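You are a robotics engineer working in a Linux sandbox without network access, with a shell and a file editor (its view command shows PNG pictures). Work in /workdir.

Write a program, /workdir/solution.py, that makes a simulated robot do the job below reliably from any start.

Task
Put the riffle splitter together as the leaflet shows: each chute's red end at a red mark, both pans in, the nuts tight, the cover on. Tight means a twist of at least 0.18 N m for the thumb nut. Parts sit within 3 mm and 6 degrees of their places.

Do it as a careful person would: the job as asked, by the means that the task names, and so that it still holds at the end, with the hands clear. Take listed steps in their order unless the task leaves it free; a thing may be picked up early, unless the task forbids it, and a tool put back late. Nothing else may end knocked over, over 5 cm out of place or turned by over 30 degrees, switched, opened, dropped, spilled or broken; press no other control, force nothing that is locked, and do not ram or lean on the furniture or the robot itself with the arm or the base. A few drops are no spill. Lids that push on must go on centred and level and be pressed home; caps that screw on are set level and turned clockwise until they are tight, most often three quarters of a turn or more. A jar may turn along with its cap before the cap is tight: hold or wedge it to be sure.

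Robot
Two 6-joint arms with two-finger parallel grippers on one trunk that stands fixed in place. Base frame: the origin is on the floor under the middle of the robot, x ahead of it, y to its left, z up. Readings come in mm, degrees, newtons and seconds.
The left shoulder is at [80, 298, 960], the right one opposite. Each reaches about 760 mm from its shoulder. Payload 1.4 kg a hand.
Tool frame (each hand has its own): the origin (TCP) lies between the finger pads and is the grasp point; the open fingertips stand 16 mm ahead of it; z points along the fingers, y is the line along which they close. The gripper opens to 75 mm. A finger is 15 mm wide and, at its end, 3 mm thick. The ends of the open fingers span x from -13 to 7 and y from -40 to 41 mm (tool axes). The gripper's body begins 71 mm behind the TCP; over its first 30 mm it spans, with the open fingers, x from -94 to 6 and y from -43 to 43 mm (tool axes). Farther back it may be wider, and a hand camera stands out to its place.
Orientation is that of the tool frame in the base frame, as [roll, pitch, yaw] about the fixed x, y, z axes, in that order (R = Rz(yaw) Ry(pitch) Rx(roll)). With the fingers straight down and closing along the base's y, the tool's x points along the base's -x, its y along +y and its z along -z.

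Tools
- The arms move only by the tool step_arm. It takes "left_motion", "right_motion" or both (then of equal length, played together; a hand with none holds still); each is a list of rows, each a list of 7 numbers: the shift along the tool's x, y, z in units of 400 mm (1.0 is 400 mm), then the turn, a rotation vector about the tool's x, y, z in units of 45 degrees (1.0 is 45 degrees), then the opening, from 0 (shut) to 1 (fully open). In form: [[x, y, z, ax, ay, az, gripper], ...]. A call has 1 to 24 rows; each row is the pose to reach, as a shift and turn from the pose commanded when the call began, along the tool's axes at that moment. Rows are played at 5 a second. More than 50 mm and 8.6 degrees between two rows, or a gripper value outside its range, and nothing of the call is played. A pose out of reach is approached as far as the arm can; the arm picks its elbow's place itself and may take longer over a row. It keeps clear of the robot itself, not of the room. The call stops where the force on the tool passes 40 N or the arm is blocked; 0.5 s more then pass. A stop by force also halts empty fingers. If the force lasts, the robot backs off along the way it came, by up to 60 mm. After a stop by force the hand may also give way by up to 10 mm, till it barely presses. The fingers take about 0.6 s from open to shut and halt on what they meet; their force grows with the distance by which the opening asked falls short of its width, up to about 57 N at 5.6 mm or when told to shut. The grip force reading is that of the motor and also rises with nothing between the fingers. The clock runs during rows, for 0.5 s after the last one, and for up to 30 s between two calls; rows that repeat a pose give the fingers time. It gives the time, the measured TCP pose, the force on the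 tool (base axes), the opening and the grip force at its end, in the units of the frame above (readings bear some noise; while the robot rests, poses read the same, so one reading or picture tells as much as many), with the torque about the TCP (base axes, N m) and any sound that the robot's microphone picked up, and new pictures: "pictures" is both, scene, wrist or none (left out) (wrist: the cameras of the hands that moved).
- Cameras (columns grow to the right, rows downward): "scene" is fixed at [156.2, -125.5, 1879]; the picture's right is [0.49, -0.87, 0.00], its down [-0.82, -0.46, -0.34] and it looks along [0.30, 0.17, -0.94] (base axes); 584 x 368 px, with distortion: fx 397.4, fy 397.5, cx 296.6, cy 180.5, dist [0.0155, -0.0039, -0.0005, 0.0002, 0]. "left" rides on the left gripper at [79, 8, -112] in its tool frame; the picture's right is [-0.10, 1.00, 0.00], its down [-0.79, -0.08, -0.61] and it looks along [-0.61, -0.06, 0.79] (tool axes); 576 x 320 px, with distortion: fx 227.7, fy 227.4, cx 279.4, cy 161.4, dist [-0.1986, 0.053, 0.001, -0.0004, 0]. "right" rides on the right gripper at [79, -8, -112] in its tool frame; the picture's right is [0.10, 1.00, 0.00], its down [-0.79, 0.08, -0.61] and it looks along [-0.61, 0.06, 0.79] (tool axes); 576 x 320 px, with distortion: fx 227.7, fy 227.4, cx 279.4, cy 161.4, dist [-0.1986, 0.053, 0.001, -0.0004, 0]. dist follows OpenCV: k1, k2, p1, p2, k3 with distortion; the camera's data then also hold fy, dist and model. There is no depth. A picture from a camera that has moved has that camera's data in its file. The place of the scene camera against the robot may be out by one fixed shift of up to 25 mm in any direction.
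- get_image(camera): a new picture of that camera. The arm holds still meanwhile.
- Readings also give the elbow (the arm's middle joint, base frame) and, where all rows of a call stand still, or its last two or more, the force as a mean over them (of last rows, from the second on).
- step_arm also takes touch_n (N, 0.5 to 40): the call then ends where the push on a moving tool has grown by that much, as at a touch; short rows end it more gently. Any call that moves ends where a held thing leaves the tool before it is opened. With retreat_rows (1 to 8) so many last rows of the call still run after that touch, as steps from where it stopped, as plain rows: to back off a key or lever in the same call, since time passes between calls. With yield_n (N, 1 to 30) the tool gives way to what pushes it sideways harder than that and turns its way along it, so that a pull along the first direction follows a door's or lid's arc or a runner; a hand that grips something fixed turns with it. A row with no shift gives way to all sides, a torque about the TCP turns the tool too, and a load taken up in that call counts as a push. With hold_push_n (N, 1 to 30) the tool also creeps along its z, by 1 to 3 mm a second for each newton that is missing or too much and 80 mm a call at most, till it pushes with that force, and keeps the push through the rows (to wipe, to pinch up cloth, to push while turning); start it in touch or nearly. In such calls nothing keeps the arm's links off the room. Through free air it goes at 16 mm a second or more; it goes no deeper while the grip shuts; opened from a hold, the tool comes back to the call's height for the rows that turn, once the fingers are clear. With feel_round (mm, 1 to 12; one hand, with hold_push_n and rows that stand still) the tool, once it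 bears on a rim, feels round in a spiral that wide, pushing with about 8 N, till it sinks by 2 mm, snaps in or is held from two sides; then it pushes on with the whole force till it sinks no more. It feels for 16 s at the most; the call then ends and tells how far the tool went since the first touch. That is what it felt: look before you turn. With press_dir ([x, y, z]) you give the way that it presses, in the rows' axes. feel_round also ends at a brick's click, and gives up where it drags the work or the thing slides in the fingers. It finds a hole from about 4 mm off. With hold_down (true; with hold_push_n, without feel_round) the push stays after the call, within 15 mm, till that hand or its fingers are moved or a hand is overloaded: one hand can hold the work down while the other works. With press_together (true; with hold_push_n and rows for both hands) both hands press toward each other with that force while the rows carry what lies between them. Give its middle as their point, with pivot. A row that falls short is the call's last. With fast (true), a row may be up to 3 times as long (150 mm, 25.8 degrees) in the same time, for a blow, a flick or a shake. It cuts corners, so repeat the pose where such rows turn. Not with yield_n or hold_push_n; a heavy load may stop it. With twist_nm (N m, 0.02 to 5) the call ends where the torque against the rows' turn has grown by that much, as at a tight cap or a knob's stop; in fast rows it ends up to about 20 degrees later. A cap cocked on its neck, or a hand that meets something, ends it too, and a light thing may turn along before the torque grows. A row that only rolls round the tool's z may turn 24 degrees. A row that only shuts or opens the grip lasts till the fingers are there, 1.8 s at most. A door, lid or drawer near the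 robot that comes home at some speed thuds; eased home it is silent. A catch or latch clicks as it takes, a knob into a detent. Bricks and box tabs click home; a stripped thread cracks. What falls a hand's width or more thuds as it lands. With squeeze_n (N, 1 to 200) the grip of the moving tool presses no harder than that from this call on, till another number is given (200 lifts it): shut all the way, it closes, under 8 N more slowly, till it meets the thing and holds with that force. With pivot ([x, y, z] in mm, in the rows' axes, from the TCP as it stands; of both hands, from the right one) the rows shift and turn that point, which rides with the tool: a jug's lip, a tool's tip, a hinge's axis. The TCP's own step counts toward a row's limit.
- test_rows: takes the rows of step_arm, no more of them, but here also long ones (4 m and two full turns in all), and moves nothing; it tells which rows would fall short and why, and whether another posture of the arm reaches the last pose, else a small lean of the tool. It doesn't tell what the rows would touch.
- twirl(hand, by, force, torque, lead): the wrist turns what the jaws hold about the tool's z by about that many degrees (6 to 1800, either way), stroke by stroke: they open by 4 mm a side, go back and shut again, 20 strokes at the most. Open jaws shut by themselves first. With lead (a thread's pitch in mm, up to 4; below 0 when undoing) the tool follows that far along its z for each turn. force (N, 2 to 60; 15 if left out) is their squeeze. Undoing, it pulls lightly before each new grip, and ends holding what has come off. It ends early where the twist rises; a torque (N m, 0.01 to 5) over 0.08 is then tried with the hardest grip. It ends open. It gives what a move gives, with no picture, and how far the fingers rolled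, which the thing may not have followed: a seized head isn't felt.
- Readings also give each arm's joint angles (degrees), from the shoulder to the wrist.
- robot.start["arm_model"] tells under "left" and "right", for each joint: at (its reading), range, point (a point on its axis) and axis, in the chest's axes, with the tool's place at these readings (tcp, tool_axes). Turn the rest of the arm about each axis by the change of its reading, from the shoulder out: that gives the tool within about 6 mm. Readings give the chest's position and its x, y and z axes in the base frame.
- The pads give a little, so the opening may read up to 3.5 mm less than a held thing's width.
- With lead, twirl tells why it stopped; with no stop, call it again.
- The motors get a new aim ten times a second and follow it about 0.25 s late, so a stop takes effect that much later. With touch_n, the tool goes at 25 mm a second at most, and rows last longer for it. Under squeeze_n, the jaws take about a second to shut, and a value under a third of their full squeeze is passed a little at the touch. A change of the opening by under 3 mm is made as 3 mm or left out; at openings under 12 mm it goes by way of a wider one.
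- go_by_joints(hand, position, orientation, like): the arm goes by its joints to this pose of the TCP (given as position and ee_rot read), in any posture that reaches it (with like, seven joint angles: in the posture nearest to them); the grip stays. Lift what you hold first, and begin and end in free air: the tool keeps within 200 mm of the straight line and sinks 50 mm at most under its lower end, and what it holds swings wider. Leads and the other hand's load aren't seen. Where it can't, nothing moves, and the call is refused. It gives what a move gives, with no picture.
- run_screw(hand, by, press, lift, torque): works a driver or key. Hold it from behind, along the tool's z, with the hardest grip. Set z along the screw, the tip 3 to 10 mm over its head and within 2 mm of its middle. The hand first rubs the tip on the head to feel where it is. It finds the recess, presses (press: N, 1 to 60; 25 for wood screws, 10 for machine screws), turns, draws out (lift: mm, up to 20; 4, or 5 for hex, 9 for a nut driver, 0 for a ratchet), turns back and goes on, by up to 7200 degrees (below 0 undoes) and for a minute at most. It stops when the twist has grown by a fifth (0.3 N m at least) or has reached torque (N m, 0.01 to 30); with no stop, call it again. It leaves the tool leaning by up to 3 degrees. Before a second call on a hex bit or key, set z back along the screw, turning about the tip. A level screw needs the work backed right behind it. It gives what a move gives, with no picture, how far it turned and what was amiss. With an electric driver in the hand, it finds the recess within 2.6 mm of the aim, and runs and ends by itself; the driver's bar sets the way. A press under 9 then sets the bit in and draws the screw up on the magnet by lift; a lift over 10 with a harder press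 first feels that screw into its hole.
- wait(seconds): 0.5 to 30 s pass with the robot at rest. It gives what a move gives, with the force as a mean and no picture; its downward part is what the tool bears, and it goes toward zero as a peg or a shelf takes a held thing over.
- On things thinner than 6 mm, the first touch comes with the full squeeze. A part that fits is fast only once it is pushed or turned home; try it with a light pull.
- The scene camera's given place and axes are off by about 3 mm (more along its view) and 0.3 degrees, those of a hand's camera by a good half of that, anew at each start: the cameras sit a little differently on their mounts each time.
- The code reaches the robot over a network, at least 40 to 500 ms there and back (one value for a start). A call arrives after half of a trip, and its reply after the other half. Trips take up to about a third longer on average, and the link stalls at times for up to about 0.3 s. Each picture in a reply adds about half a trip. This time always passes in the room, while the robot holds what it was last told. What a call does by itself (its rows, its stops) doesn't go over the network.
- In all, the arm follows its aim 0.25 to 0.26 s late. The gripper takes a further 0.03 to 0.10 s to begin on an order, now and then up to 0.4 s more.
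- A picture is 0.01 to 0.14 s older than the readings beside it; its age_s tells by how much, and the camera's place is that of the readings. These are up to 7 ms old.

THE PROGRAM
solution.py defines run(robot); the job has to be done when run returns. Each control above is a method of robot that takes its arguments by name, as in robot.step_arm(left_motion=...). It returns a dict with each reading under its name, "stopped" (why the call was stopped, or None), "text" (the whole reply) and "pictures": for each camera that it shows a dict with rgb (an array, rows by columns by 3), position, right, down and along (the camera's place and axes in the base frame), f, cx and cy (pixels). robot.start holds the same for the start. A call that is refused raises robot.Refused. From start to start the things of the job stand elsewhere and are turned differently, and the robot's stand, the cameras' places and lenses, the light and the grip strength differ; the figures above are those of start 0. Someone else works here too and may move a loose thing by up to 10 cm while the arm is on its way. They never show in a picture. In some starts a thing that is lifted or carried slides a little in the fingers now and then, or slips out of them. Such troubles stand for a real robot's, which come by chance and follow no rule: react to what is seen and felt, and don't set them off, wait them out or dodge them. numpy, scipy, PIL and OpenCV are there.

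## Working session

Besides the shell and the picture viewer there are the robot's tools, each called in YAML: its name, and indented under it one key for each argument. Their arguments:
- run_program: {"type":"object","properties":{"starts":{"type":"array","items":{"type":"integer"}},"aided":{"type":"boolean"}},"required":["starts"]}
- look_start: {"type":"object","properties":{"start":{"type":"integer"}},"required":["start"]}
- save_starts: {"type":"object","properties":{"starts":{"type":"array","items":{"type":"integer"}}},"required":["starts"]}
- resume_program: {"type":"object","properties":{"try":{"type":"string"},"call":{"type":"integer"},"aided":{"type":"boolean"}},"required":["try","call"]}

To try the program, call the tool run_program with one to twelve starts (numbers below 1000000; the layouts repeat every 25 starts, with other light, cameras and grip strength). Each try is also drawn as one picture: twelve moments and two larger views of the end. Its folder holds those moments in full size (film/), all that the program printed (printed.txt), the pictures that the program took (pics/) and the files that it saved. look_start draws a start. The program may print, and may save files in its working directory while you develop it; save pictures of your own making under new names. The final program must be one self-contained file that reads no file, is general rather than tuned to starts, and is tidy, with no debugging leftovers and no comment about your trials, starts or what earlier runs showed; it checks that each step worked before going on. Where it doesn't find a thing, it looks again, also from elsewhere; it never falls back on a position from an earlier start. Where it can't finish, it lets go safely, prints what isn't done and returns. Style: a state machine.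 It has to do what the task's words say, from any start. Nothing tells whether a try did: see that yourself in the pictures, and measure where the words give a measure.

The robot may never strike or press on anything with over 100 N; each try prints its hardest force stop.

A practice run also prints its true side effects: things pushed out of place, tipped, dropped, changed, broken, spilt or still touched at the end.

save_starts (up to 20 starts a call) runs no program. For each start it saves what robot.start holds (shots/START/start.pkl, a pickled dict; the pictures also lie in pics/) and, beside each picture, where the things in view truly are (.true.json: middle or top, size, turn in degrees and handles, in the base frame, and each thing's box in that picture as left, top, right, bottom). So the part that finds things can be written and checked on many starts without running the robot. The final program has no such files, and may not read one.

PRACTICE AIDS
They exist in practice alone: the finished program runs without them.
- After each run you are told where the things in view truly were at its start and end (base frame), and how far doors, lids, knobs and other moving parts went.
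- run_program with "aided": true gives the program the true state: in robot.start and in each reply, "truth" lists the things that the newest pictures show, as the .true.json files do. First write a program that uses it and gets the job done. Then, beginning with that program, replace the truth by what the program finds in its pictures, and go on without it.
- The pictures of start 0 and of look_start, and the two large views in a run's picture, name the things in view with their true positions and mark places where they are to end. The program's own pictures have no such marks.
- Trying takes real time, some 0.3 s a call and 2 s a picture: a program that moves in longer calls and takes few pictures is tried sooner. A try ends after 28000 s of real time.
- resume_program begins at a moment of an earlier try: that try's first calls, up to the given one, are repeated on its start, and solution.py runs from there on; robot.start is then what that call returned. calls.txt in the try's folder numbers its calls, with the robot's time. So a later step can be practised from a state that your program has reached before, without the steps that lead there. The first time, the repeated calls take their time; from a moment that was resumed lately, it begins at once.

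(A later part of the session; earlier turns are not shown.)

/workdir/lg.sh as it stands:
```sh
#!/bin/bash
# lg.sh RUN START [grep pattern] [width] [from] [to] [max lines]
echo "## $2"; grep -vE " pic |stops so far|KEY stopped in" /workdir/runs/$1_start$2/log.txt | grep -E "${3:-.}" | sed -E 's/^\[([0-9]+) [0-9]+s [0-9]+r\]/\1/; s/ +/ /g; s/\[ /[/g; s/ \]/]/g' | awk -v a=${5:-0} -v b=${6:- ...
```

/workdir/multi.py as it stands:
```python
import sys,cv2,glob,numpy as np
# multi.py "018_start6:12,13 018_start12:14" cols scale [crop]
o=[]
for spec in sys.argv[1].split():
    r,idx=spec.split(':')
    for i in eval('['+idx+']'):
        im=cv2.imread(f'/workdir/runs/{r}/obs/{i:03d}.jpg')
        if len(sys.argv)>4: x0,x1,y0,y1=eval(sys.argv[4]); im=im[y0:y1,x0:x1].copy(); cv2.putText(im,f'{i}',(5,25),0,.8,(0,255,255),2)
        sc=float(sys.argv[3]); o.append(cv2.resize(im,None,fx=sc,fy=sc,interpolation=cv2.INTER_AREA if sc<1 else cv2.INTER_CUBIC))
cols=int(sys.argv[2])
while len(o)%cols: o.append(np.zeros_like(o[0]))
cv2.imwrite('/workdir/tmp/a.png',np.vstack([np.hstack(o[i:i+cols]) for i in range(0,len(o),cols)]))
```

```bash
cd /workdir; cat src/f_belief.py src/i_plan.py
```

```text
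# ---------------------------------------------------------------- what is known, and how well
# One Kalman filter holds the bench's height, each arm's hidden errors and the pose of each part.
# Its coordinates are those of the base frame, but with z = 0 on the bench top.

BENCH_HEIGHT = 740.0                  # first guess
OFFSETS, DRIFT, MOUNT = slice(0, 6), slice(6, 12), slice(12, 18)
DRIFT_SIGMA = np.array([.2, .25, .3, .3, .3, .3])
BACKLASH = np.array([.15, .05, .05, .05, .11, .11])
BLOOM = 1.0                           # pixels by which a black outline may seem wider or narrower all round


class Limb:
    """The hidden errors of one arm and its camera."""

    def __init__(self, belief, sign, mount):
        self.belief, self.sign, self.given_mount = belief, sign, mount
        self.errors = np.zeros(18)
        self.index = belief.grow(spread(*[2.5] * 6, *DRIFT_SIGMA, 1.3, 1.3, 2.8, .2, .2, .2))
        self.q, self.slack = np.zeros(6), np.zeros(6)
        belief.limbs.append(self)

    def read(self, q, heading):
        """Takes in new joint readings, reached in the directions of heading."""
        keep = np.exp(-np.linalg.norm(q - self.q) / 30)
        self.slack = np.clip(self.slack - heading * np.abs(q - self.q), -BACKLASH, BACKLASH)
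        self.q = q
        self.errors[DRIFT] *= keep
        self.belief.loosen(self.index[DRIFT], spread(*DRIFT_SIGMA) * (1 - keep ** 2), keep)

    def hidden(self):
        """True joint angles less their readings."""
        return self.errors[OFFSETS] + self.errors[DRIFT] + self.slack

    def mount(self):
        return self.given_mount @ shift(*self.errors[MOUNT][:3]) @ turn(self.errors[MOUNT][3:])

    def where(self, q=None):
        return shift(z=-self.belief.height) @ chain(self.sign, (self.q if q is None else q) + self.hidden())[0]

    def joints(self, pose):
        """The readings at which the tool truly has this pose."""
        return joints_for(self.sign, shift(z=self.belief.height) @ pose) - self.hidden()

    def placed(self):
        """The tool's pose, and its twist for each entry of the state."""
        T, axes, points = chain(self.sign, self.q + self.hidden())
        rates = np.zeros((6, len(self.belief.cov)))
        rates[2, 0] = -1
        rates[:, self.index[OFFSETS]] = rates[:, self.index[DRIFT]] = twists(axes, points - self.belief.height * EZ)
        return shift(z=-self.belief.height) @ T, rates

    def camera(self):
        T, rates = self.placed()
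        T = T @ self.mount()
        rates[:, self.index[MOUNT]] = body_twists(T)
        return T, rates


def image_normals(view, local, points, tangents, outs):
    """Pixels of edge points, their outward normals in the picture, and how squarely each edge is seen."""
    seen = apply(local, points)
    pixels = view.project(seen)
    along = view.project(seen + tangents @ local[:3, :3].T) - pixels
    normals = unit(along[:, ::-1] * [1, -1])
    outward = np.sum((view.project(seen + outs @ local[:3, :3].T) - pixels) * normals, 1)
    return pixels, np.where(outward[:, None] < 0, -normals, normals), np.linalg.norm(along, axis=1) * seen[:, 2] / view.lens[0, 0]


class Part:
    """A part with its pose on its holder: the bench (None), a limb or another part."""
    masked = True

    def __init__(self, belief, kind, pose, cov, holder=None):
        self.belief, self.kind, self.shape = belief, kind, SHAPES.get(kind)
        self.holder, self.pose = holder, pose
        self.index = belief.grow(cov) if cov is not None else None
        self.match = self.shown = 0
        self.seat = self.source = None

    def where(self):
        return self.holder.where() @ self.pose if self.holder else self.pose

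    def placed(self):
        T, rates = self.holder.placed() if self.holder else (np.eye(4), np.zeros((6, len(self.belief.cov))))
        T = T @ self.pose
        if self.index is not None:
            rates[:, self.index] = body_twists(T)
        return T, rates

    def put(self, holder, where, cov):
        self.holder, self.pose = holder, inv(holder.where()) @ where if holder else where
        self.belief.loosen(self.index, cov, 0)

    def edges(self, view, camera):
        """The edge points that the camera sees: their places on the part, normals in the picture and kinds."""
        local = inv(camera) @ self.where()
        eye = inv(local)[:3, 3]
        points, tangents, outs, materials, kinds = self.shape.outline(eye, np.clip(np.linalg.norm(eye) / 40, 3, 9))
        pixels, normals, square = image_normals(view, local, points, tangents, outs)
        keep = (apply(local, points)[:, 2] > 30) & view.open_at(pixels) & (square > 0.2)
        points, pixels, normals, materials, kinds = (a[keep] for a in (points, pixels, normals, materials, kinds))
        if not len(points):
            return points, normals, kinds
        seen = apply(local, points)
        rays = np.vstack([unit(seen), view.rays(pixels + 2.2 * normals), view.rays(pixels - 1.2 * normals)])
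        depth, material = (a.reshape(3, -1) for a in self.belief.cast(camera, rays, self.belief.parts))
        far, border = np.linalg.norm(seen, axis=1), kinds < 0
        kinds = np.where(border, np.where(materials == BLACK, DARK, HUE), kinds)
        plain = (material[1] != materials) & (material[2] == materials) & ((kinds == DARK) | (BLUENESS[material[1]] > 0))
        keep = (depth[0] > far - 3) & (depth[1] > far - 12) & (plain | ~border)
        flip = (kinds == HUE) & (BLUENESS[materials] < BLUENESS[material[1]])
        return points[keep], np.where(flip[:, None], -normals, normals)[keep], kinds[keep]

    def support(self, view, camera):
        """For each colour that the part brings into the picture, the share of its pixels that do show it."""
        seen = apply(inv(camera) @ self.where(), self.shape.skin)
        pixels = view.project(seen[seen[:, 2] > 0.5 * np.linalg.norm(seen, axis=1)]).clip(0, view.size)
        if len(pixels) < len(seen) / 3:
            return {}
        pixels = np.stack(np.meshgrid(*np.linspace(pixels.min(0), pixels.max(0), 44).T), -1)
        shown, area = view.material_at(pixels).ravel(), np.prod(pixels[1, 1] - pixels[0, 0])
        rays, others = view.rays(pixels), [part for part in self.belief.parts if part is not self]
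        (behind, plain), (depth, own) = (self.belief.cast(camera, rays, parts) for parts in (others, [self]))
        counts = (depth < behind) & (shown != NOTHING) & (plain != NOTHING) & (COLOUR[own] != COLOUR[plain])
        chosen = {colour: counts & (COLOUR[own] == colour) for colour in (BLUE, STEEL, RED)}
        return {colour: float(np.mean(COLOUR[shown[these]] == colour)) for colour, these in chosen.items()
                if these.sum() * area > (14 if colour == RED else 60)}


class Fingers(Part):
    """The open fingers' outline, which tells how the camera sits on the hand."""
    masked = False

    def __init__(self, limb, width):
        super().__init__(limb.belief, 'fingers', np.eye(4), None, limb)
        lines = (((6, 2.9, 12), (6, 6.65, -9), 1), ((6, 9.2, -17), (6, 17.9, -38), 1), ((-15.2, 0, 8), (-36.6, 0, -25), -1))
        self.lines = np.array([[(point + width / 2 * EY) * flip, unit(np.subtract(b, a)) * flip, out * EY * flip]
                               for a, b, out in lines for point in np.linspace(a, b, 9) for flip in (1, np.array([1, -1, 1]))])

    def edges(self, view, camera):
        normals = image_normals(view, inv(camera) @ self.where(), *self.lines.transpose(1, 0, 2))[1]
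        return self.lines[:, 0], normals, np.full(len(normals), DARK)


class Belief:
    def __init__(self, height):
        self.height, self.cov = height, spread(20)
        self.limbs, self.parts, self.walls, self.unknown = [], [], [], []

    def grow(self, cov):
        old = len(self.cov)
        self.cov = block_diag(self.cov, cov)
        return np.arange(old, len(self.cov))

    def loosen(self, index, cov, keep=1.0):
        self.cov[index] *= keep
        self.cov[:, index] *= keep
        self.cov[np.ix_(index, index)] += cov

    def add(self, kind, pose, cov):
        self.parts.append(Part(self, kind, pose, cov))
        return self.parts[-1]

    def save(self):
        return (self.height, [limb.errors.copy() for limb in self.limbs], [(part, part.pose) for part in self.parts],
                self.cov.copy())

    def restore(self, saved, change=None):
        self.height, self.cov, self.parts = saved[0], saved[3].copy(), [part for part, _ in saved[2]]
        change = np.zeros(len(self.cov)) if change is None else change
        self.height += change[0]
        for limb, errors in zip(self.limbs, saved[1]):
            limb.errors = errors + change[limb.index]
        for part, pose in saved[2]:
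            part.pose = pose @ shift(*change[part.index[:3]]) @ turn(change[part.index[3:]])

    def cast(self, camera, rays, parts):
        """Depth and material along rays of the camera, with these parts on the bench."""
        down = -rays @ camera[2, :3]
        depth = np.where(down > 0.05, camera[2, 3] / np.maximum(down, 0.05) + 2, np.inf)
        material = np.where(down > 0.05, BENCH, NOTHING)
        for shape, pose in self.walls + [(part.shape, part.where()) for part in parts]:
            local = inv(camera) @ pose
            near = np.flatnonzero(np.linalg.norm(np.cross(rays, apply(local, shape.middle)), axis=1) < shape.radius)
            if len(near):
                d, m = shape.cast(inv(local)[:3, 3], rays[near] @ local[:3, :3])
                front = d < depth[near]
                depth[near[front]], material[near[front]] = d[front], m[front]
        return depth, material

    @staticmethod
    def rows(view, camera, part, points, normals):
        """Where points of a part fall in the picture, and how their shifts along normals depend on the state."""
        pose, rates = part.placed()
        world = apply(pose, points)
        seen = apply(inv(camera[0]), world)
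        pull = np.einsum('ni,nij->nj', normals, view.slopes(seen)) @ camera[0][:3, :3].T
        return view.project(seen), np.c_[pull, np.cross(world, pull) * np.radians(1)], rates - camera[1]

    def align(self, view, limb, frame):
        """Brings the frame's blue roughly onto the blue of a picture, from farther off than its edges would be found."""
        pixels = np.stack(np.meshgrid(*[np.arange(0., size, 4) for size in view.size]), -1)
        blue = cv2.copyMakeBorder(np.float32([0, 1, -1, -1, -1, 0])[view.material_at(pixels)], *[25] * 4, cv2.BORDER_CONSTANT)
        for _ in range(2):
            camera = limb.camera()
            drawn = self.cast(camera[0], view.rays(pixels), [frame])[1].reshape(pixels.shape[:2]) == BLUE
            scores = cv2.matchTemplate(blue, drawn.astype(np.float32), cv2.TM_CCORR)
            miss = 4.0 * (np.array(cv2.minMaxLoc(scores)[3]) - 25)
            _, rows, rates = self.rows(view, camera, frame, np.tile([-30, 0, 20], (2, 1)), np.eye(2))
            rows = rows @ rates
            gain = self.cov @ rows.T @ np.linalg.inv(rows @ self.cov @ rows.T + spread(2, 2))
            self.restore(self.save(), gain @ miss)

    def leap(self, view, limb, parts):
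        """Tries a grid of the three changes of state that move the picture most; gives the best and the doubt left."""
        camera, rates, fits = limb.camera(), [], []
        for part in parts:
            points, normals, kinds = part.edges(view, camera[0])
            if len(points) >= 4:
                pixels, rows, twist = self.rows(view, camera, part, points, normals)
                rates.append(rows @ twist)
                fits.append(view.responses(pixels, normals, kinds, 22, part.masked)[1])
        if sum(map(len, rates)) < 12:
            return np.zeros(len(self.cov)), self.cov
        rates, fits = np.vstack(rates), gaussian_filter1d(np.sqrt(np.vstack(fits).clip(0, 0.4)), 1.5, axis=1)
        power, patterns = (a[..., -3:] for a in np.linalg.eigh(rates @ self.cov @ rates.T))
        ways = self.cov @ rates.T @ patterns / np.sqrt(power)
        moves = rates @ ways
        counts = np.clip(np.percentile(np.abs(moves), 85, axis=0) * 3.6, 1, 14).astype(int)
        grid = corners_of(*[np.linspace(-4, 4, 2 * count + 1) for count in counts])
        at = (2 * grid @ moves.T + fits.shape[1] / 2).astype(int).clip(0, fits.shape[1] - 1)
        scores = fits[np.arange(len(fits)), at].sum(1) - 0.05 * np.sqrt(len(fits)) * np.sum(grid ** 2, axis=1)
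        return ways @ grid[scores.argmax()], self.cov - ways * (1 - (0.9 / counts) ** 2) @ ways.T

    def observe(self, view, limb, parts, rounds=4):
        """Fits the state to the edges of these parts in one picture; each part notes how well it matched."""
        saved, prior = self.save(), self.cov.copy()
        change, rough = self.leap(view, limb, parts)
        self.restore(saved, change)
        cov = rough
        for step in range(rounds):
            found, camera = [], limb.camera()
            for part in parts:
                points, normals, kinds = part.edges(view, camera[0])
                part.shown, part.match = len(points), 0.0
                if len(points) < 4:
                    continue
                pixels, rows, rates = self.rows(view, camera, part, points, normals)
                wide, tight = (np.sqrt(np.sum(rows @ (rates @ c @ rates.T) * rows, 1).clip(0)) for c in (rough, cov))
                sigma = np.maximum(np.minimum(wide, 14) * 0.5 ** step, 2 * tight.clip(0.5, 7))
                offset, strength = view.find_edges(pixels, normals, kinds, sigma, part.masked)
                weight = np.clip(strength / 0.25, 0, 1) ** 2 * (strength > 0.06)
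                part.match = float(np.mean((strength > 0.08) & (np.abs(offset) < 1.5)))
                found.append((part, points, normals, pixels + offset[:, None] * normals, weight, sigma, kinds == DARK))
            for _ in range(3):
                info, drive, camera = np.zeros_like(prior), np.zeros(len(prior)), limb.camera()
                for part, points, normals, goals, weight, sigma, dark in found:
                    pixels, rows, rates = self.rows(view, camera, part, points, normals)
                    miss = np.sum((goals - pixels) * normals, 1)
                    w = weight / (1 + (miss / (0.8 * sigma)) ** 2) ** 2 / (1.0 + (0.5 * sigma) ** 2)
                    weighted = rows.T * w - np.outer(rows.T @ (w * dark), w * dark) / (w @ dark + BLOOM ** -2)
                    info += rates.T @ (weighted @ rows) @ rates
                    drive += rates.T @ (weighted @ miss)
                cov = np.linalg.solve(np.eye(len(prior)) + prior @ info, prior)
                change = cov @ (drive + info @ change)
                self.restore(saved, change)
        self.cov = (cov + cov.T) / 2
        return found




# ---------------------------------------------------------------- choosing the next move
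# A seat is a place on the frame; poses are the ways in which a part may lie in it. A move takes a part
# with one arm and grip to a goal: one of a seat's poses, or (with no seat) a place on the bench from
# which it can be taken anew. A pan may be set down short of its seat by along, and is then pushed home.


class Seat:
    def __init__(self, name, kind, poses):
        self.name, self.kind, self.poses = name, kind, poses


Move = namedtuple('Move', 'cost part arm grip seat goal along')
Push = namedtuple('Push', 'cost arm tip place tools')    # the fingertips' leading edge, its goal on the frame, the tool's way
HOVER = 36.0
PAN_SHORT = 78.0
PUSH_OPENING = 6.0
RELEASE = 14.0        # by which the fingers open to let go of a fitted part


def leaflet_steps(far_first):
    """The seats in the leaflet's order; those of one step may be filled in any order."""
    chutes = [[Seat('chute %d' % (i + 1), 'chute', [flat(0, SLOT_PITCH * (4.5 - i), SLOT_FLOOR, 180 * (i % 2))])
               for i in range(first, 10, 2)] for first in ((0, 1) if far_first else (1, 0))]
    pans = [Seat(name, 'pan', [flat(k * BAY_X, 0, PLATE_TOP, yaw) for yaw in (0, 180)]) for name, k in (('far pan', 1), ('near pan', -1))]
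    nuts = [Seat(name, 'nut', [flat(0, k * STUD_Y, NUT_LOOSE, yaw) for yaw in range(0, 360, 15)])
            for name, k in (('left nut', 1), ('right nut', -1))]
    hopper, cover = (Seat(kind, kind, [flat(0, 0, z, yaw) for yaw in (0, 180)]) for kind, z in (('hopper', SHELF_TOP), ('cover', COVER_SEAT)))
    return [pans[:1], pans[1:], *chutes, [hopper], nuts[:1], nuts[1:], [cover]]


def grip_end(goal, grip):
    """1 if the hand is at the left end of a part that lies at goal on the frame, else -1."""
    return 1 if (goal @ grip.pose)[1, 3] > goal[1, 3] else -1


def pan_slope(along):
    """The slope of a pan with its front in the bay and its bottom on the bay's end rim."""
    return np.degrees((RIM_TOP - PLATE_TOP) / (PAN_END + 89 - along)) if along > 2 else 0.0


def way_in(kind, goal, end, along):
    """Poses on the frame that a part passes on its way to goal; it is let go in the last one."""
    if kind == 'chute':
        return [shift(3, goal[1, 3], 126) @ ry(-10) @ shift(0, -goal[1, 3], -SLOT_FLOOR + 5) @ goal, shift(z=14) @ goal]
    if kind == 'pan':
        front = goal[:3, 3] - end * PAN_END * EY
        return [shift(*front) @ shift(x * np.sign(goal[0, 3]), end * y, z) @ rx(end * slope) @ shift(*-front) @ goal
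                for x, y, z, slope in ((10, max(along, 9), 30, 8), (0, max(along, 9), 0, 8), (0, along, 0, pan_slope(along)))]
    return [shift(z=HOVER) @ goal, goal]


def strain(room, least):
    """The cost of leaving the joints this little room; infinite below least."""
    return np.where(room < least, np.inf, np.clip(9 - room, 0, None) ** 2 / 18)


class Planner:
    """Finds the cheapest move that brings a loose part to, or nearer to, one of some seats."""

    def __init__(self, arms, frame, bench, failures, lenient=False):
        self.arms, self.frame, self.bench, self.failures = arms, frame, bench, failures
        self.belief, self.known = frame.belief, {}
        self.grips = {kind: grips + [arm.grip._replace(pose=inv(arm.load().pose)) for arm in arms if arm.load() and arm.load().kind == kind]
                      for kind, grips in GRIPS.items()}
        self.movable = [part for part in self.belief.parts if lenient and part.holder is None and part is not frame]

    def squeeze(self, arm, tool, opening, part, fingers=True):
        """The cost of how near the hand comes to things other than part; infinite if too near to one that has to stay."""
        key = (arm, (tool * 100).round().astype(int).tobytes(), opening, part)
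            pieces = hand_pieces(arm.sign, tool, opening)
            fixed = [(other.shape, other.where()) for other in self.belief.parts if other is not part and other not in self.movable]
            body = clearance(pieces[2:], self.belief.walls + fixed, 16)
            tips = clearance(pieces[:2], self.belief.walls + fixed, 7) if fingers and body > 4 else 7
            self.known[key] = (np.inf if body < 4 or tips < 1.5 else
                               (16 - body) ** 2 / 50 + (7 - tips) ** 2 / 15 + 3 * len(self.in_the_way(pieces, part)))

    def in_the_way(self, pieces, part):
        return [other for other in self.movable if other is not part and clearance(pieces, [(other.shape, other.where())], 4) < 4]

    def reach_costs(self, arm, poses, grips):
        """Costs, as far as the joints go, of each grip on a part at each of these poses."""
        tools = poses[:, None] @ np.array([grip.pose for grip in grips])
        room = np.minimum(arm.room(tools), arm.room(shift(z=HOVER) @ tools) + 1)
        return strain(room, 2) + [grip.cost for grip in grips]

    def room_cost(self, arm, part, pose, grip):
        return sum(self.squeeze(arm, shift(z=z) @ pose @ grip.pose, grip.opening, part) / share for z, share in ((0, 1), (HOVER, 3)))

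    def takes(self, part):
        """Ways (cost, arm, index of the grip) in which the joints could take a part, cheapest first."""
        grips = GRIPS[part.kind]
        if part.holder in self.arms:
            return [(0.0, part.holder, len(grips))]
        costs = [(cost + self.failures[part, arm, id(grip)] + 0.3 * self.failures[part], arm, i) for arm in self.arms
                 for i, (grip, cost) in enumerate(zip(grips, self.reach_costs(arm, part.where()[None], grips)[0])) if cost < np.inf]
        return sorted(costs, key=lambda way: way[0])

    def take_cost(self, arm, part, grip):
        return 0.0 if part.holder is arm else self.room_cost(arm, part, part.where(), grip)

    def fits(self, seats):
        """Moves without a part, by arm and index of the grip, in which the joints could fill these seats."""
        kind, found = seats[0].kind, defaultdict(list)
        for seat, along in product(seats, (0.0, PAN_SHORT) if kind == 'pan' else (0.0,)):
            for goal, arm, end in product(seat.poses, self.arms, (1, -1)):
                chosen = [(i, grip) for i, grip in enumerate(self.grips[kind]) if grip.fitting and grip_end(goal, grip) == end]
                if not chosen:
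                    continue
                poses = self.frame.where() @ np.array(way_in(kind, goal, end, along))
                costs = strain(arm.room(poses[:, None] @ np.array([grip.pose for _, grip in chosen])).min(0), 3)
                for (i, grip), cost in zip(chosen, costs + along / 50 + 0.3 * self.failures[seat.name]):
                    if cost < np.inf:
                        found[arm, i].append(Move(cost, None, arm, grip, seat, goal, along))
        return {key: sorted(moves, key=lambda move: move.cost) for key, moves in found.items()}

    def fit_cost(self, move, part):
        end = grip_end(move.goal, move.grip)
        cost = max(self.squeeze(move.arm, self.frame.where() @ pose @ move.grip.pose, move.grip.width + RELEASE, part, part.kind != 'chute')
                   for pose in way_in(part.kind, move.goal, end, move.along)[1:])
        if move.along and cost < np.inf:
            push = self.pushes(part, move.goal, end, move.along)
            cost += push.cost / 4 if push else np.inf
        return cost

    def pushes(self, pan, goal, end, along):
        """The best way to push a pan home, by the outside of its rear wall or the inside of its front wall, or None."""
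        key = (pan, goal[0, 3], end, along)
            walls = ([(end * PAN_END, roll, 33) for roll in (30, 40, 50, 60)]
                     + [(end * (5 - PAN_END), roll, 38) for roll in (-10, 0, 10)])
            ways = []
            for arm, yaw, lean, (y, roll, z), x in product(self.arms, range(-30, 31, 10), range(0, 33, 8), walls, (0, 9)):
                tool = hold((0, 0, 0), end * yaw, lean, -end * roll)
                tips = apply(tool, corners_of((-8, 6.5), (-6, 6), (FINGERTIP,)))
                lead = tips[end * tips[:, 1] < (end * tips[:, 1]).min() + 1].mean(0)
                place = shift(goal[0, 3] + x * np.sign(goal[0, 3]), y, z)
                poses = np.array([self.frame.where() @ place @ shift(*(end * back * EY - lead)) @ tool for back in (-6, 20, along + 12)])
                cost = strain(arm.room(poses).min(), 3) + abs(yaw) / 60 + x / 20
                ways += [Push(cost, arm, inv(tool) @ shift(*lead), place, poses)] * bool(cost < np.inf)
            ways = [way._replace(cost=way.cost + max(self.squeeze(way.arm, pose, PUSH_OPENING, pan) for pose in way.tools)) for way in ways]
            self.known[key] = min((way for way in ways if way.cost < np.inf), key=lambda way: way.cost, default=None)

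    def direct(self, parts, fits):
        options = sorted(((cost + move.cost, part, move) for part in parts for cost, arm, i in self.takes(part)
                          for move in fits.get((arm, i), ())), key=lambda option: option[0])
        best = None
        for cost, part, move in options:
            if best and cost > best.cost:
                break
            cost += self.take_cost(move.arm, part, move.grip)
            cost += self.fit_cost(move, part) if cost < np.inf else 0
            if cost < (best.cost if best else np.inf):
                best = move._replace(cost=cost, part=part)
        return best

    def spots(self, part, others):
        """Upright poses on the bench with free room round them, and their costs."""
        x, y = self.bench.half
        places = apply(self.bench.pose, corners_of(np.arange(30 - x, x, 28), np.arange(30 - y, y, 35), (0,)))
        near = np.min([shape.distance(apply(inv(pose), places + 4 * EZ)) for shape, pose in others], axis=0)
        places = places[near > part.shape.high[:2].min() + 16]
        yaws = (0,) if part.kind == 'nut' else range(0, 360, 20)
        poses = np.array([flat(*place, yaw) for place in places for yaw in yaws])
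        corners = corners_of(*zip(part.shape.low, part.shape.high))
        edge = self.bench.inside(corners @ poses[:, :3, :3].transpose(0, 2, 1) + poses[:, None, :3, 3]).min(1)
        way = sum(np.linalg.norm(poses[:, :2, 3] - other.where()[:2, 3], axis=1) for other in (part, self.frame))
        keep = edge > 14
        return poses[keep], (way / 400 + np.clip(45 - edge, 0, None) / 20)[keep]

    def staged(self, part, fits, keep_out=()):
        """A move to a place on the bench from which one of fits can take the part; with no fits, to any place."""
        grips = self.grips[part.kind]
        others = [*self.belief.walls, *keep_out] + [(other.shape, other.where()) for other in self.belief.parts if other is not part]
        firsts = [(cost + self.take_cost(arm, part, grips[i]), arm, i) for cost, arm, i in self.takes(part)]
        seconds = [(min((move.cost + self.fit_cost(move, part) for move in moves[:8]), default=np.inf), *key)
                   for key, moves in fits.items()] if fits else firsts
        poses, costs = self.spots(part, others)
        tables = []
        for ways in (firsts, seconds):
            ways = [way for way in ways if way[0] < np.inf]
            if not ways or not len(poses):
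                return None
            tables.append((ways, np.hstack([cost + self.reach_costs(arm, poses, grips[i:i + 1]) for cost, arm, i in ways])))
        costs = costs + sum(table.min(1) for _, table in tables)
        best = None
        for n in np.argsort(costs)[:400]:
            if costs[n] >= (best.cost - 0.5 if best else np.inf):
                break
            room = clearance([(part.shape, shift(z=26) @ poses[n])], [(s, shift(z=26) @ T) for s, T in others], 26)
            if room < 13:
                continue
            chosen = [min(((table[n, k] - table[n].min() + self.room_cost(ways[k][1], part, poses[n], grips[ways[k][2]]), k)
                           for k in np.argsort(table[n])[:8] if table[n, k] < np.inf)) for ways, table in tables]
            cost = costs[n] + (26 - room) / 10 + chosen[0][0] + chosen[1][0]
            if cost < (best.cost if best else np.inf):
                _, arm, i = tables[0][0][chosen[0][1]]
                best = Move(cost, part, arm, grips[i], None, poses[n], 0.0)
        return best

    def put_away(self, part):
        """A move that sets a held part down in a free place, or else where it was taken."""
        return self.staged(part, None) or Move(0.0, part, part.holder, self.grips[part.kind][-1], None, part.source, 0.0)

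    def choose(self, seats, parts):
        fits = self.fits(seats)
        best = self.direct(parts, fits)
        if not fits or best and best.cost < 5:
            return best
        parts = sorted(parts, key=lambda part: min((way[0] for way in self.takes(part)), default=np.inf))
        move = next(filter(None, (self.staged(part, fits) for part in parts)), None)
        return move if move and not (best and best.cost < move.cost + 1.5) else best

    def clearing(self, seats, parts):
        """A move that takes a loose part out of the way of one that brings a part to these seats."""
        lenient = Planner(self.arms, self.frame, self.bench, self.failures, lenient=True)
        move = lenient.choose(seats, parts)
        if not move:
            return None
        poses, end = [move.part.where(), shift(z=HOVER) @ move.part.where()], grip_end(move.goal, move.grip)
        poses += list(self.frame.where() @ way_in(move.part.kind, move.goal, end, move.along)) if move.seat else [move.goal]
        hand = [piece for pose in poses for piece in hand_pieces(move.arm.sign, pose @ move.grip.pose, move.grip.opening)]
        if move.along:
            push = lenient.pushes(move.part, move.goal, end, move.along)
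            hand += [piece for tool in push.tools for piece in hand_pieces(push.arm.sign, tool, PUSH_OPENING)]
        return next(filter(None, (self.staged(part, None, hand) for part in lenient.in_the_way(hand, move.part))), None)

    def next_move(self, seats, spare):
        """The next move toward filling one of seats; an empty spare seat may serve to pass a part from arm to arm."""
        held = [arm.load() for arm in self.arms if arm.load()]
        if held:
            hopeful = held[0].kind == seats[0].kind and self.failures['since the take'] < 3
            return hopeful and self.choose(seats, held) or self.put_away(held[0])
        parts = [part for part in self.belief.parts if part.kind == seats[0].kind and part.seat in (None, *spare)]
        loose = [part for part in parts if not part.seat]
        return (self.choose(seats, parts) or self.clearing(seats, parts)
                or (self.choose(spare, loose) if spare and loose == parts else None))
```

```bash
cd /workdir; ls runs | tail -15; ls runs/021_start104; ./lg.sh 021 104 "MOVE|TROUBLE|STOPPED|LOST|GONE|KEY|missing" 130 0 2000 110
```

```text
019_start0
020_start3
021_start100
021_start101
021_start102
021_start104
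021_start105
021_start106
021_start107
021_start108
021_start110
021_start114
021_start123
021_start124
tmp
calls.txt
film
film.png
log.txt
obs
pics
printed.txt
solution.py
state.pkl
states
tape.pkl
## 104
16 GONE
16 MOVE pan [624. 285. 0.] left to near pan cost 0.9 lean 30 along 0.0
52 STOPPED stopped in row 1 (left hand): the force on the tool passed its limit at 40 N (the readings
52 TROUBLE the left arm stopped: stopped in row 1 (left hand): the force on the tool passed its limit at 40 N (the readings are fr
54 MOVE pan [509. -14. 45.] left to [623. 252.] cost 3.2 lean 30 along 0.0
60 MOVE pan [623. 254. -0.] left to near pan cost 2.4 lean 30 along 0.0
100 MOVE pan [500. -12. 9.] right to [647. -483.] cost 11.0 lean 30 along 0.0
114 MOVE pan [651. -484. 0.] right to far pan cost 6.9 lean 30 along 78.0
145 TROUBLE the pan does not go into its bay
147 MOVE pan [628. -97. 75.] right to [647. -483.] cost 9.9 lean 27 along 0.0
152 MOVE pan [650. -483. -0.] right to far pan cost 9.4 lean 30 along 78.0
202 MOVE chute [541. 415. 0.] left to [512. 392.] cost 1.6 lean 10 along 0.0
215 MOVE pan [736. 311. -0.] left to near pan cost 2.0 lean 52 along 0.0
241 KEY left hand out of reach, approached as far as the arm can row 1 (row 1: the arm can't take that pose from this posture; sho
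241 TROUBLE the left arm stopped: out of reach
243 MOVE pan [502. -17. 38.] left to near pan cost 0.6 lean 54 along 0.0
255 MOVE chute [416. 137. -0.] left to chute 1 cost 0.7 lean 30 along 0.0
265 TROUBLE the fingers missed the chute
266 MOVE chute [395. 297. -0.] left to chute 3 cost 0.9 lean 38 along 0.0
276 TROUBLE the fingers missed the chute
277 MOVE chute [531. 343. -0.] left to chute 5 cost 0.9 lean 38 along 0.0
331 TROUBLE the chute does not go into its slot
332 MOVE chute [570. -13. 122.] left to chute 1 cost 0.3 lean 39 along 0.0
377 TROUBLE the chute does not go into its slot
379 MOVE chute [589. 54. 154.] left to chute 3 cost 0.3 lean 39 along 0.0
425 TROUBLE the chute does not go into its slot
427 MOVE chute [579. 20. 154.] left to [426. 8.] cost 2.7 lean 40 along 0.0
435 GONE
435 TROUBLE the chute is not where it was
438 GONE
439 GONE
454 missing ['chute']
454 MOVE chute [390. 295. 0.] left to chute 7 cost 1.2 lean 45 along 0.0
516 TROUBLE the chute does not go into its slot
517 MOVE chute [568. -53. 113.] left to chute 9 cost 0.0 lean 49 along 0.0
565 TROUBLE the chute does not go into its slot
567 MOVE chute [574. -97. 159.] left to chute 5 cost 0.3 lean 49 along 0.0
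626 TROUBLE the chute does not go into its slot
628 MOVE chute [576. -18. 155.] left to [595. 182.] cost 3.3 lean 49 along 0.0
637 MOVE chute [427. 136. 0.] left to chute 1 cost 1.3 lean 30 along 0.0
698 TROUBLE the chute does not go into its slot
700 MOVE chute [590. 54. 170.] left to chute 1 cost 0.9 lean 30 along 0.0
749 TROUBLE the chute does not go into its slot
751 MOVE chute [580. 55. 168.] left to chute 1 cost 1.2 lean 30 along 0.0
804 TROUBLE the chute does not go into its slot
805 MOVE chute [579. 56. 134.] left to [426. 8.] cost 2.1 lean 30 along 0.0
813 GONE
813 TROUBLE the chute is not where it was
832 missing ['chute']
832 MOVE chute [425. 471. 0.] left to chute 3 cost 1.9 lean 30 along 0.0
882 TROUBLE the chute does not go into its slot
883 MOVE chute [578. 19. 129.] left to chute 1 cost 1.5 lean 29 along 0.0
938 TROUBLE the chute does not go into its slot
940 MOVE chute [589. 53. 170.] left to chute 3 cost 1.6 lean 29 along 0.0
983 TROUBLE the chute does not go into its slot
984 MOVE chute [575. 21. 128.] left to [426. -27.] cost 2.6 lean 28 along 0.0
992 GONE
992 TROUBLE the chute is not where it was
1011 missing ['chute']
1011 MOVE chute [533. 279. 0.] left to chute 7 cost 2.0 lean 45 along 0.0
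1072 TROUBLE the chute does not go into its slot
1073 MOVE chute [573. -49. 110.] left to chute 5 cost 0.6 lean 45 along 0.0
1125 TROUBLE the chute does not go into its slot
1126 MOVE chute [574. -12. 111.] left to chute 7 cost 0.6 lean 45 along 0.0
1181 TROUBLE the chute does not go into its slot
1182 MOVE chute [572. -49. 110.] left to [426. -27.] cost 4.6 lean 45 along 0.0
1190 GONE
1190 TROUBLE the chute is not where it was
1209 missing ['chute']
1209 MOVE chute [609. 181. -0.] left to chute 9 cost 3.7 lean 55 along 0.0
1215 KEY left hand out of reach, approached as far as the arm can row 2 (row 2: the arm can't take that pose from this posture; sh
1215 TROUBLE the left arm stopped: out of reach
1215 LOST chute [609.21 181.97 -0.15]
1231 GONE
1237 missing ['chute']
1237 MOVE chute [609. 181. -0.] left to chute 9 cost 3.1 lean 55 along 0.0
1258 MOVE chute [517. 174. 0.] left to [426. 148.] cost 3.7 lean 30 along 0.0
1271 MOVE chute [424. 147. -0.] right to chute 7 cost 1.6 lean 30 along 0.0
1316 MOVE chute [454. 318. 0.] left to [511. 182.] cost 2.7 lean 10 along 0.0
1329 MOVE chute [509. 181. -0.] left to chute 5 cost 1.8 lean 38 along 0.0
1348 MOVE chute [439. 225. 0.] left to [455. 183.] cost 2.8 lean 10 along 0.0
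1360 MOVE chute [453. 183. 0.] left to chute 3 cost 2.1 lean 38 along 0.0
1380 MOVE chute [539. 243. -0.] left to [539. 217.] cost 3.1 lean 10 along 0.0
1390 MOVE chute [536. 215. 0.] left to chute 1 cost 2.5 lean 30 along 0.0
1411 MOVE chute [512. 391. 0.] left to chute 2 cost 0.7 lean 30 along 0.0
1430 MOVE chute [405. -23. 7.] right to [426. 148.] cost 8.7 lean -45 along 0.0
1443 MOVE chute [430. 145. -0.] left to chute 4 cost 0.9 lean 38 along 0.0
1464 MOVE hopper [465. -360. 0.] right to [563. -483.] cost 3.0 lean 10 along 0.0
1478 MOVE chute [405. -118. 7.] right to [453. -237.] cost 7.9 lean -45 along 0.0
1490 MOVE chute [454. -237. 0.] right to chute 8 cost 0.7 lean 30 along 0.0
1509 MOVE chute [387. 71. 7.] right to [426. 148.] cost 8.3 lean -45 along 0.0
1524 MOVE chute [428. 148. 0.] right to chute 10 cost 0.7 lean 30 along 0.0
1564 missing ['chute']
1584 missing []
1584 missing []
```

```bash
cd /workdir; ./lg.sh 021 104 "." 130 277 335 70; grep " pic " runs/021_start104/log.txt | awk '{gsub(/\[/,"",$1); if ($1>=277 && $1<=335) print}' | cut -c1-200
```

```text
## 104
277 == CHOOSE
277 MOVE chute [531. 343. -0.] left to chute 5 cost 0.9 lean 38 along 0.0
277 == TAKE
286 take [10.2 -0.5 -0.2 -0. 1.2 -0.] width 12.9 64 0.72
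287 held [-9.2 -0.4 -6. -0.3 1.1 0.] 50 0.8
287 == FIT
288 held [-9.3 -0.4 -6. -0.3 1.1 0.] 14 0.86
295 rub (0, 6) 0.0 [-13.4 6.5 -3.] [-2.7 4.4 3.]
296 held [-9.3 -0.4 -6. -0.3 1.1 0.] 14 0.86
302 rub (0, 8) 0.0 [-13.6 7.3 -7.3] [-3.7 -0.2 1.7]
303 held [-9.3 -0.4 -6. -0.3 1.1 0.] 14 0.86
309 rub (0, 5) 0.0 [-10.2 8.2 -6.6] [-1. 3. -0.9]
310 held [-9.4 -0.4 -5.9 -0.3 1.1 -0.] 14 0.86
316 rub (0, 9) 0.0 [-9.2 4.5 -2.2] [-3.7 -3.4 0.3]
317 held [-9.4 -0.4 -5.9 -0.3 1.1 0.] 14 0.86
323 rub (0, 7) 0.0 [-10.8 6.5 -5.5] [0.3 -0.6 0.6]
324 held [-9.5 -0.4 -5.9 -0.3 1.2 0.] 14 0.86
330 rub (0, 9) 0.0 [-8.9 5.3 -3.5] [1.6 -1.2 2.7]
331 held [-9.5 -0.4 -5.9 -0.3 1.1 0.] 14 0.86
331 TROUBLE the chute does not go into its slot
331 == RECOVER
332 == CHOOSE
332 MOVE chute [570. -13. 122.] left to chute 1 cost 0.3 lean 39 along 0.0
332 == FIT
333 held [-9.7 -0.4 -5.9 -0.3 1.3 0.] 14 0.71
3 5s 7r] pic 1 fix fr:213/0.72
28 108s 211r] pic 19 look_at_load fr:164/0.76 co:27/0.89 ch:61/0.84 pa:115/0.77 ch:47/0.72 ch:22/0.95 ch:8/0.25 pa:83/0.88 ch:35/0.83
278 750s 1672r] pic 103 confirm fr:33/0.88 ch:49/0.63 pa:13/0.77 ch:29/0.66 ch:56/0.73 ch:12/1.00 ch:66/0.67 ch:46/0.83 ch:67/0.82
282 761s 1687r] pic 104 take fr:30/0.80 ch:56/0.62 pa:11/0.91 ch:44/0.61 ch:53/0.83 ch:12/0.92 ch:64/0.72 ch:53/0.72 ch:81/0.83
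287 772s 1703r] pic 105 look_at_load fr:31/0.84 ch:50/0.62 pa:13/1.00 ch:12/0.75 ch:58/0.72 ch:50/0.80 ch:46/0.80 ch:55/0.95
288 777s 1714r] pic 106 look_at_load fr:151/0.95 co:20/1.00 nu:8/1.00 pa:26/0.96 ch:14/0.86
296 804s 1769r] pic 107 look_at_load fr:169/0.94 co:26/1.00 pa:4/1.00 ch:14/0.86
303 828s 1814r] pic 108 look_at_load fr:127/0.92 co:14/1.00 nu:8/1.00 pa:26/0.77 ch:14/0.86
310 852s 1860r] pic 109 look_at_load fr:150/0.94 co:26/1.00 nu:5/1.00 ch:14/0.86
317 876s 1908r] pic 110 look_at_load fr:149/0.93 co:20/1.00 nu:6/1.00 ch:14/0.86
324 899s 1952r] pic 111 look_at_load fr:166/0.96 co:23/1.00 pa:4/1.00 ch:14/0.86
331 921s 1995r] pic 112 look_at_load fr:185/0.97 co:24/1.00 pa:4/0.75 ch:14/0.86
333 925s 2003r] pic 113 look_at_load fr:142/0.93 nu:5/1.00 pa:26/0.92 ch:14/0.71
```

```bash
cd /workdir; python multi.py "021_start104:104,105,106,107" 2 0.8
```

```text
(no output)
```

View /workdir/tmp/a.png

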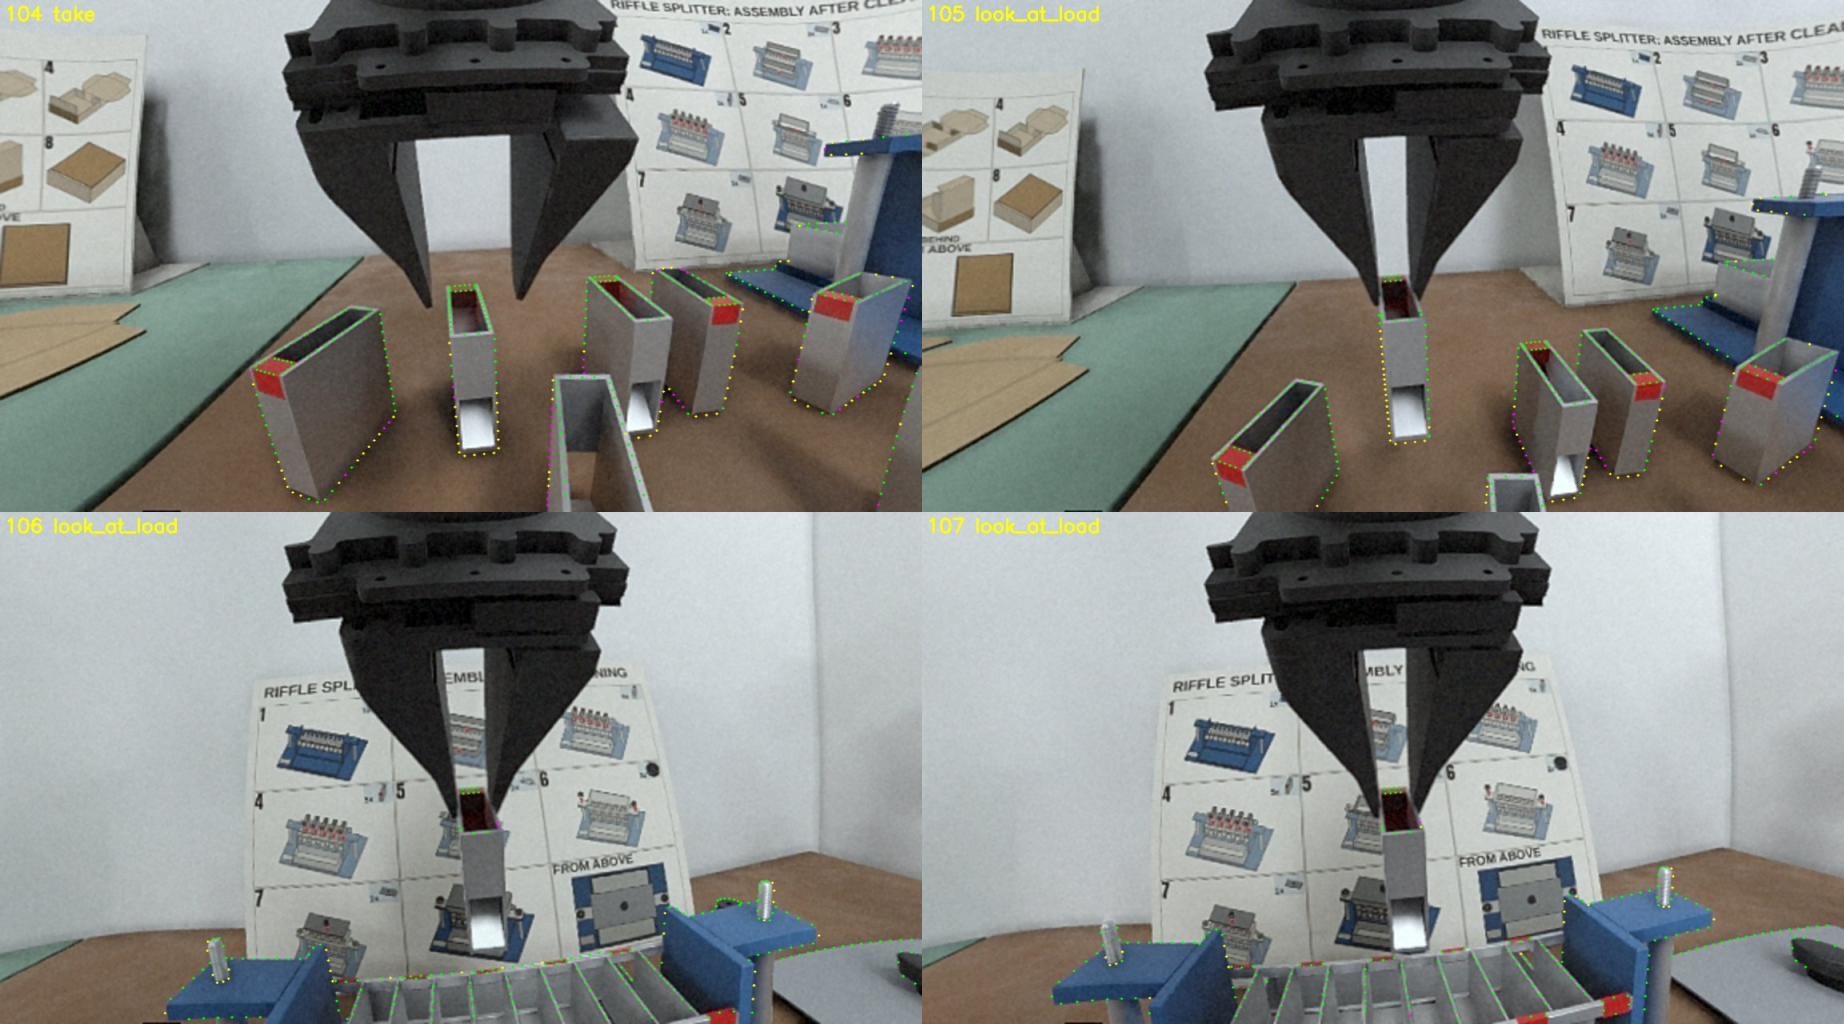

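```bash
cd /workdir; cat src/d_kin.py rp.py; cat t45.py; sed -n 278,300p runs/021_start104/calls.txt | cut -c1-220
```

```text
# ---------------------------------------------------------------- kinematics

LIMITS = np.array([[-148, 173], [-88, 118], [27, 175], [-88, 88], [2, 178], [-118, 118]], float)
UPPER_ARM, FOREARM, FOREARM_RISE, WRIST_DROP = 264.0, 245.0, 60.0, 74.0
WRIST_TO_TCP = np.array([44.0, 0, 166.3])
DOWN = np.diag([-1.0, 1, -1, 1])      # fingers down, camera toward the robot


def chain(sign, q):
    """Tool pose in the base frame, and each joint's axis and a point on it; sign is 1 left and -1 right."""
    angles = np.radians([-sign * q[0], q[1], q[2] - 90, q[3] - 90, sign * (q[4] - 90), sign * q[5]])
    links = ((60, 300 * sign, 960), (20, 0, 0), (0, 0, UPPER_ARM), (FOREARM, 0, FOREARM_RISE), (0, 0, -WRIST_DROP), (0, 0, 0))
    T, axes, points = np.eye(4), np.zeros((6, 3)), np.zeros((6, 3))
    for j, (axis, way) in enumerate(zip((2, 1, 1, 1, 0, 2), (-sign, 1, 1, 1, sign, sign))):
        T[:3, 3] += T[:3, :3] @ links[j]
        axes[j], points[j] = way * T[:3, axis], T[:3, 3]
        u, v, c, s = (axis + 1) % 3, (axis + 2) % 3, np.cos(angles[j]), np.sin(angles[j])
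        T[:3, u], T[:3, v] = c * T[:3, u] + s * T[:3, v], c * T[:3, v] - s * T[:3, u]
    return T @ DOWN @ shift(*WRIST_TO_TCP), axes, points


def joints_for(sign, T):
    """Joint angles for a tool pose in the base frame, or for a stack of them; NaN beyond the arm's length."""
    x, y, z = np.moveaxis(T[..., :3, 3] - T[..., :3, :3] @ WRIST_TO_TCP - [60, 300 * sign, 960], -1, 0)
    heading = np.arctan2(y, x)
    c, s, R = np.cos(heading)[..., None], np.sin(heading)[..., None], (T @ DOWN)[..., :3, :3]
    ahead, left = c * R[..., 0, :] + s * R[..., 1, :], c * R[..., 1, :] - s * R[..., 0, :]
    pitch, roll = np.arctan2(ahead[..., 2], R[..., 2, 2]), np.arctan2(left[..., 0], left[..., 1])
    side = np.arcsin(np.clip(-left[..., 2], -1, 1))
    out, up = np.hypot(x, y) - 20 + WRIST_DROP * np.sin(pitch), z + WRIST_DROP * np.cos(pitch)
    fore = np.hypot(FOREARM, FOREARM_RISE)
    cosine = (out ** 2 + up ** 2 - UPPER_ARM ** 2 - fore ** 2) / (2 * UPPER_ARM * fore)
    bend = np.arccos(np.where(np.abs(cosine) > 1, np.nan, cosine))
    shoulder = np.arctan2(out, up) - np.arctan2(fore * np.sin(bend), UPPER_ARM + fore * cosine)
    elbow = bend + np.arctan2(FOREARM_RISE, FOREARM)
    return np.degrees(np.stack([-sign * heading, shoulder, elbow, pitch + np.pi - shoulder - elbow,
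                                np.pi / 2 + sign * side, sign * roll], -1))


def joint_room(q):
    """Degrees left to the nearest joint limit; those to a straight elbow count a third."""
    return np.nan_to_num(np.minimum((q - LIMITS[:, 0]) / (1, 1, 3, 1, 1, 1), LIMITS[:, 1] - q).min(-1), nan=-99)


def twists(axes, points):
    """Columns (shift of the origin, turn) per degree about each axis."""
    return np.vstack([np.cross(points, axes).T * np.radians(1), axes.T])


def body_twists(T):
    """Twists of the shifts along, and turns about, a pose's own axes."""
    return np.hstack([np.vstack([T[:3, :3], np.zeros((3, 3))]), twists(T[:3, :3].T, np.tile(T[:3, 3], (3, 1)))])


# offline replay of a run from a saved state; replies come from the tape whatever is asked
import os
os.environ['DEVLOG']='/dev/null'; os.environ['DEVOBS']='/workdir/runs/tmp/obs'
exec(open('/workdir/replay.py').read()); exec(open('/workdir/devlog.py').read())
dump_job=lambda *a:None
class End(Exception): pass
class Taped:
    Refused=KeyError
    def __init__(s,T,n,last): s.T,s.n,s.last_n,s.clock=T,n,last,0; s.start=T[0]
    def nxt(s,**k):
        s.n+=1
        if s.n>s.last_n: raise End
        return loaded(s.T[s.n])
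    step_arm=get_image=nxt
def resume(run,name,last):
    T=tape(run); f=glob.glob(f'/workdir/runs/{run}/states/{name}*')[0]
    R=ROB[0]=Taped(T,int(os.path.basename(f)[:4]),last); J=load_job(f,R)
    return J,R,T
def walk(J,T,n0,n1,each):
    """Feeds replies n0+1..n1 to the arms; each(n,arm) is called for those with a picture."""
    for n in range(n0+1,n1+1):
        for arm in J.arms:
            if arm.side+'_position' in T[n]:
                if np.abs(joints_for(arm.sign,read_pose(T[n],arm.side))-arm.q).max()>.01 or arm.side in (T[n].get('pictures') or {}) or abs(T[n][arm.side+'_width']-arm.width)>1:
                    head(arm,T[n])
                    if arm.picture: each(n,arm)
import sys; LOG=sys.stdout
exec(open('/workdir/rp.py').read())
class Friction: pass
OWN.add('Friction'); LOG=open('/dev/null','w'); snap=lambda *a:None
def prep(J):
    J.unchecked,J.lost=[],[]
    for a in J.arms: a.trim=np.zeros(6); a.strained=False
    for p in J.belief.parts: p.source=p.where()
def test(run,kind,which,span):
    for f in sorted(glob.glob(f'/workdir/runs/{run}/states/*_FIT.pkl')):
        n=int(os.path.basename(f)[:4]); J=load_job(f,None)
        if J.move.part.kind==kind:
            which-=1
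            if which<0: break
    J,R,T=resume(run,os.path.basename(f),n+span); prep(J); part=J.move.part; out=[]
    def each(n,arm):
        if arm.load() and arm.gripping():
            J.look_at_load(arm,slide=.3 if out else 2); o=gap(SAME,inv(J.frame.where())@part.where())
            out.append('%d:%s z%.1f %d/%.2f'%(n,o[:2].round(1),o[2],part.shown,part.match))
    walk(J,T,n,n+span,each); print(run,kind,' | '.join(out[:9]))
    return J,T
for run,w,sp in (('018_start3',0,16),('018_start3',1,16),('018_start0',0,50),('018_start6',0,50)):
    try: test(run,'nut',w,sp)
    except Exception as e: print(run,repr(e))
for run,w in (('018_start12',0),('018_start12',1),('018_start3',0),('018_start19',0)): J,T=test(run,'pan',w,12)
# exercise the search functions
J,R,T=resume('018_start12','0098_CHOOSE',120); prep(J); LOG=sys.stdout
n=max(k for k in range(99) if (T[k].get('pictures') or {}).get('left')); arm=J.arms[0]; head(arm,T[n]); pic=arm.picture
def look_at(a,*k): a.picture=pic; return J.look(a)
J.look_at=look_at; J.use=lambda a:None
part=[p for p in J.parts('chute') if p.seat][0]; part.pose=shift(z=20)@part.pose; J.lose(part,arm); J.retrieve(*J.lost[0],[p for _,p in J.places('chute')]); print(J.missing(),[J.in_place(p) for p in J.unchecked])
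278 749.5 s step_arm
279 752.8 s step_arm
280 755.0 s step_arm
281 757.2 s step_arm
282 760.8 s step_arm
283 763.6 s step_arm
284 766.0 s step_arm
285 768.2 s step_arm
286 769.4 s step_arm
287 771.5 s step_arm
288 776.6 s step_arm
289 779.2 s step_arm
290 782.8 s step_arm
291 788.4 s step_arm
292 789.5 s step_arm
293 791.9 s step_arm
294 796.9 s step_arm
295 802.5 s step_arm
296 804.1 s step_arm
297 807.5 s step_arm
298 810.9 s step_arm
299 813.3 s step_arm
300 816.7 s step_arm
```

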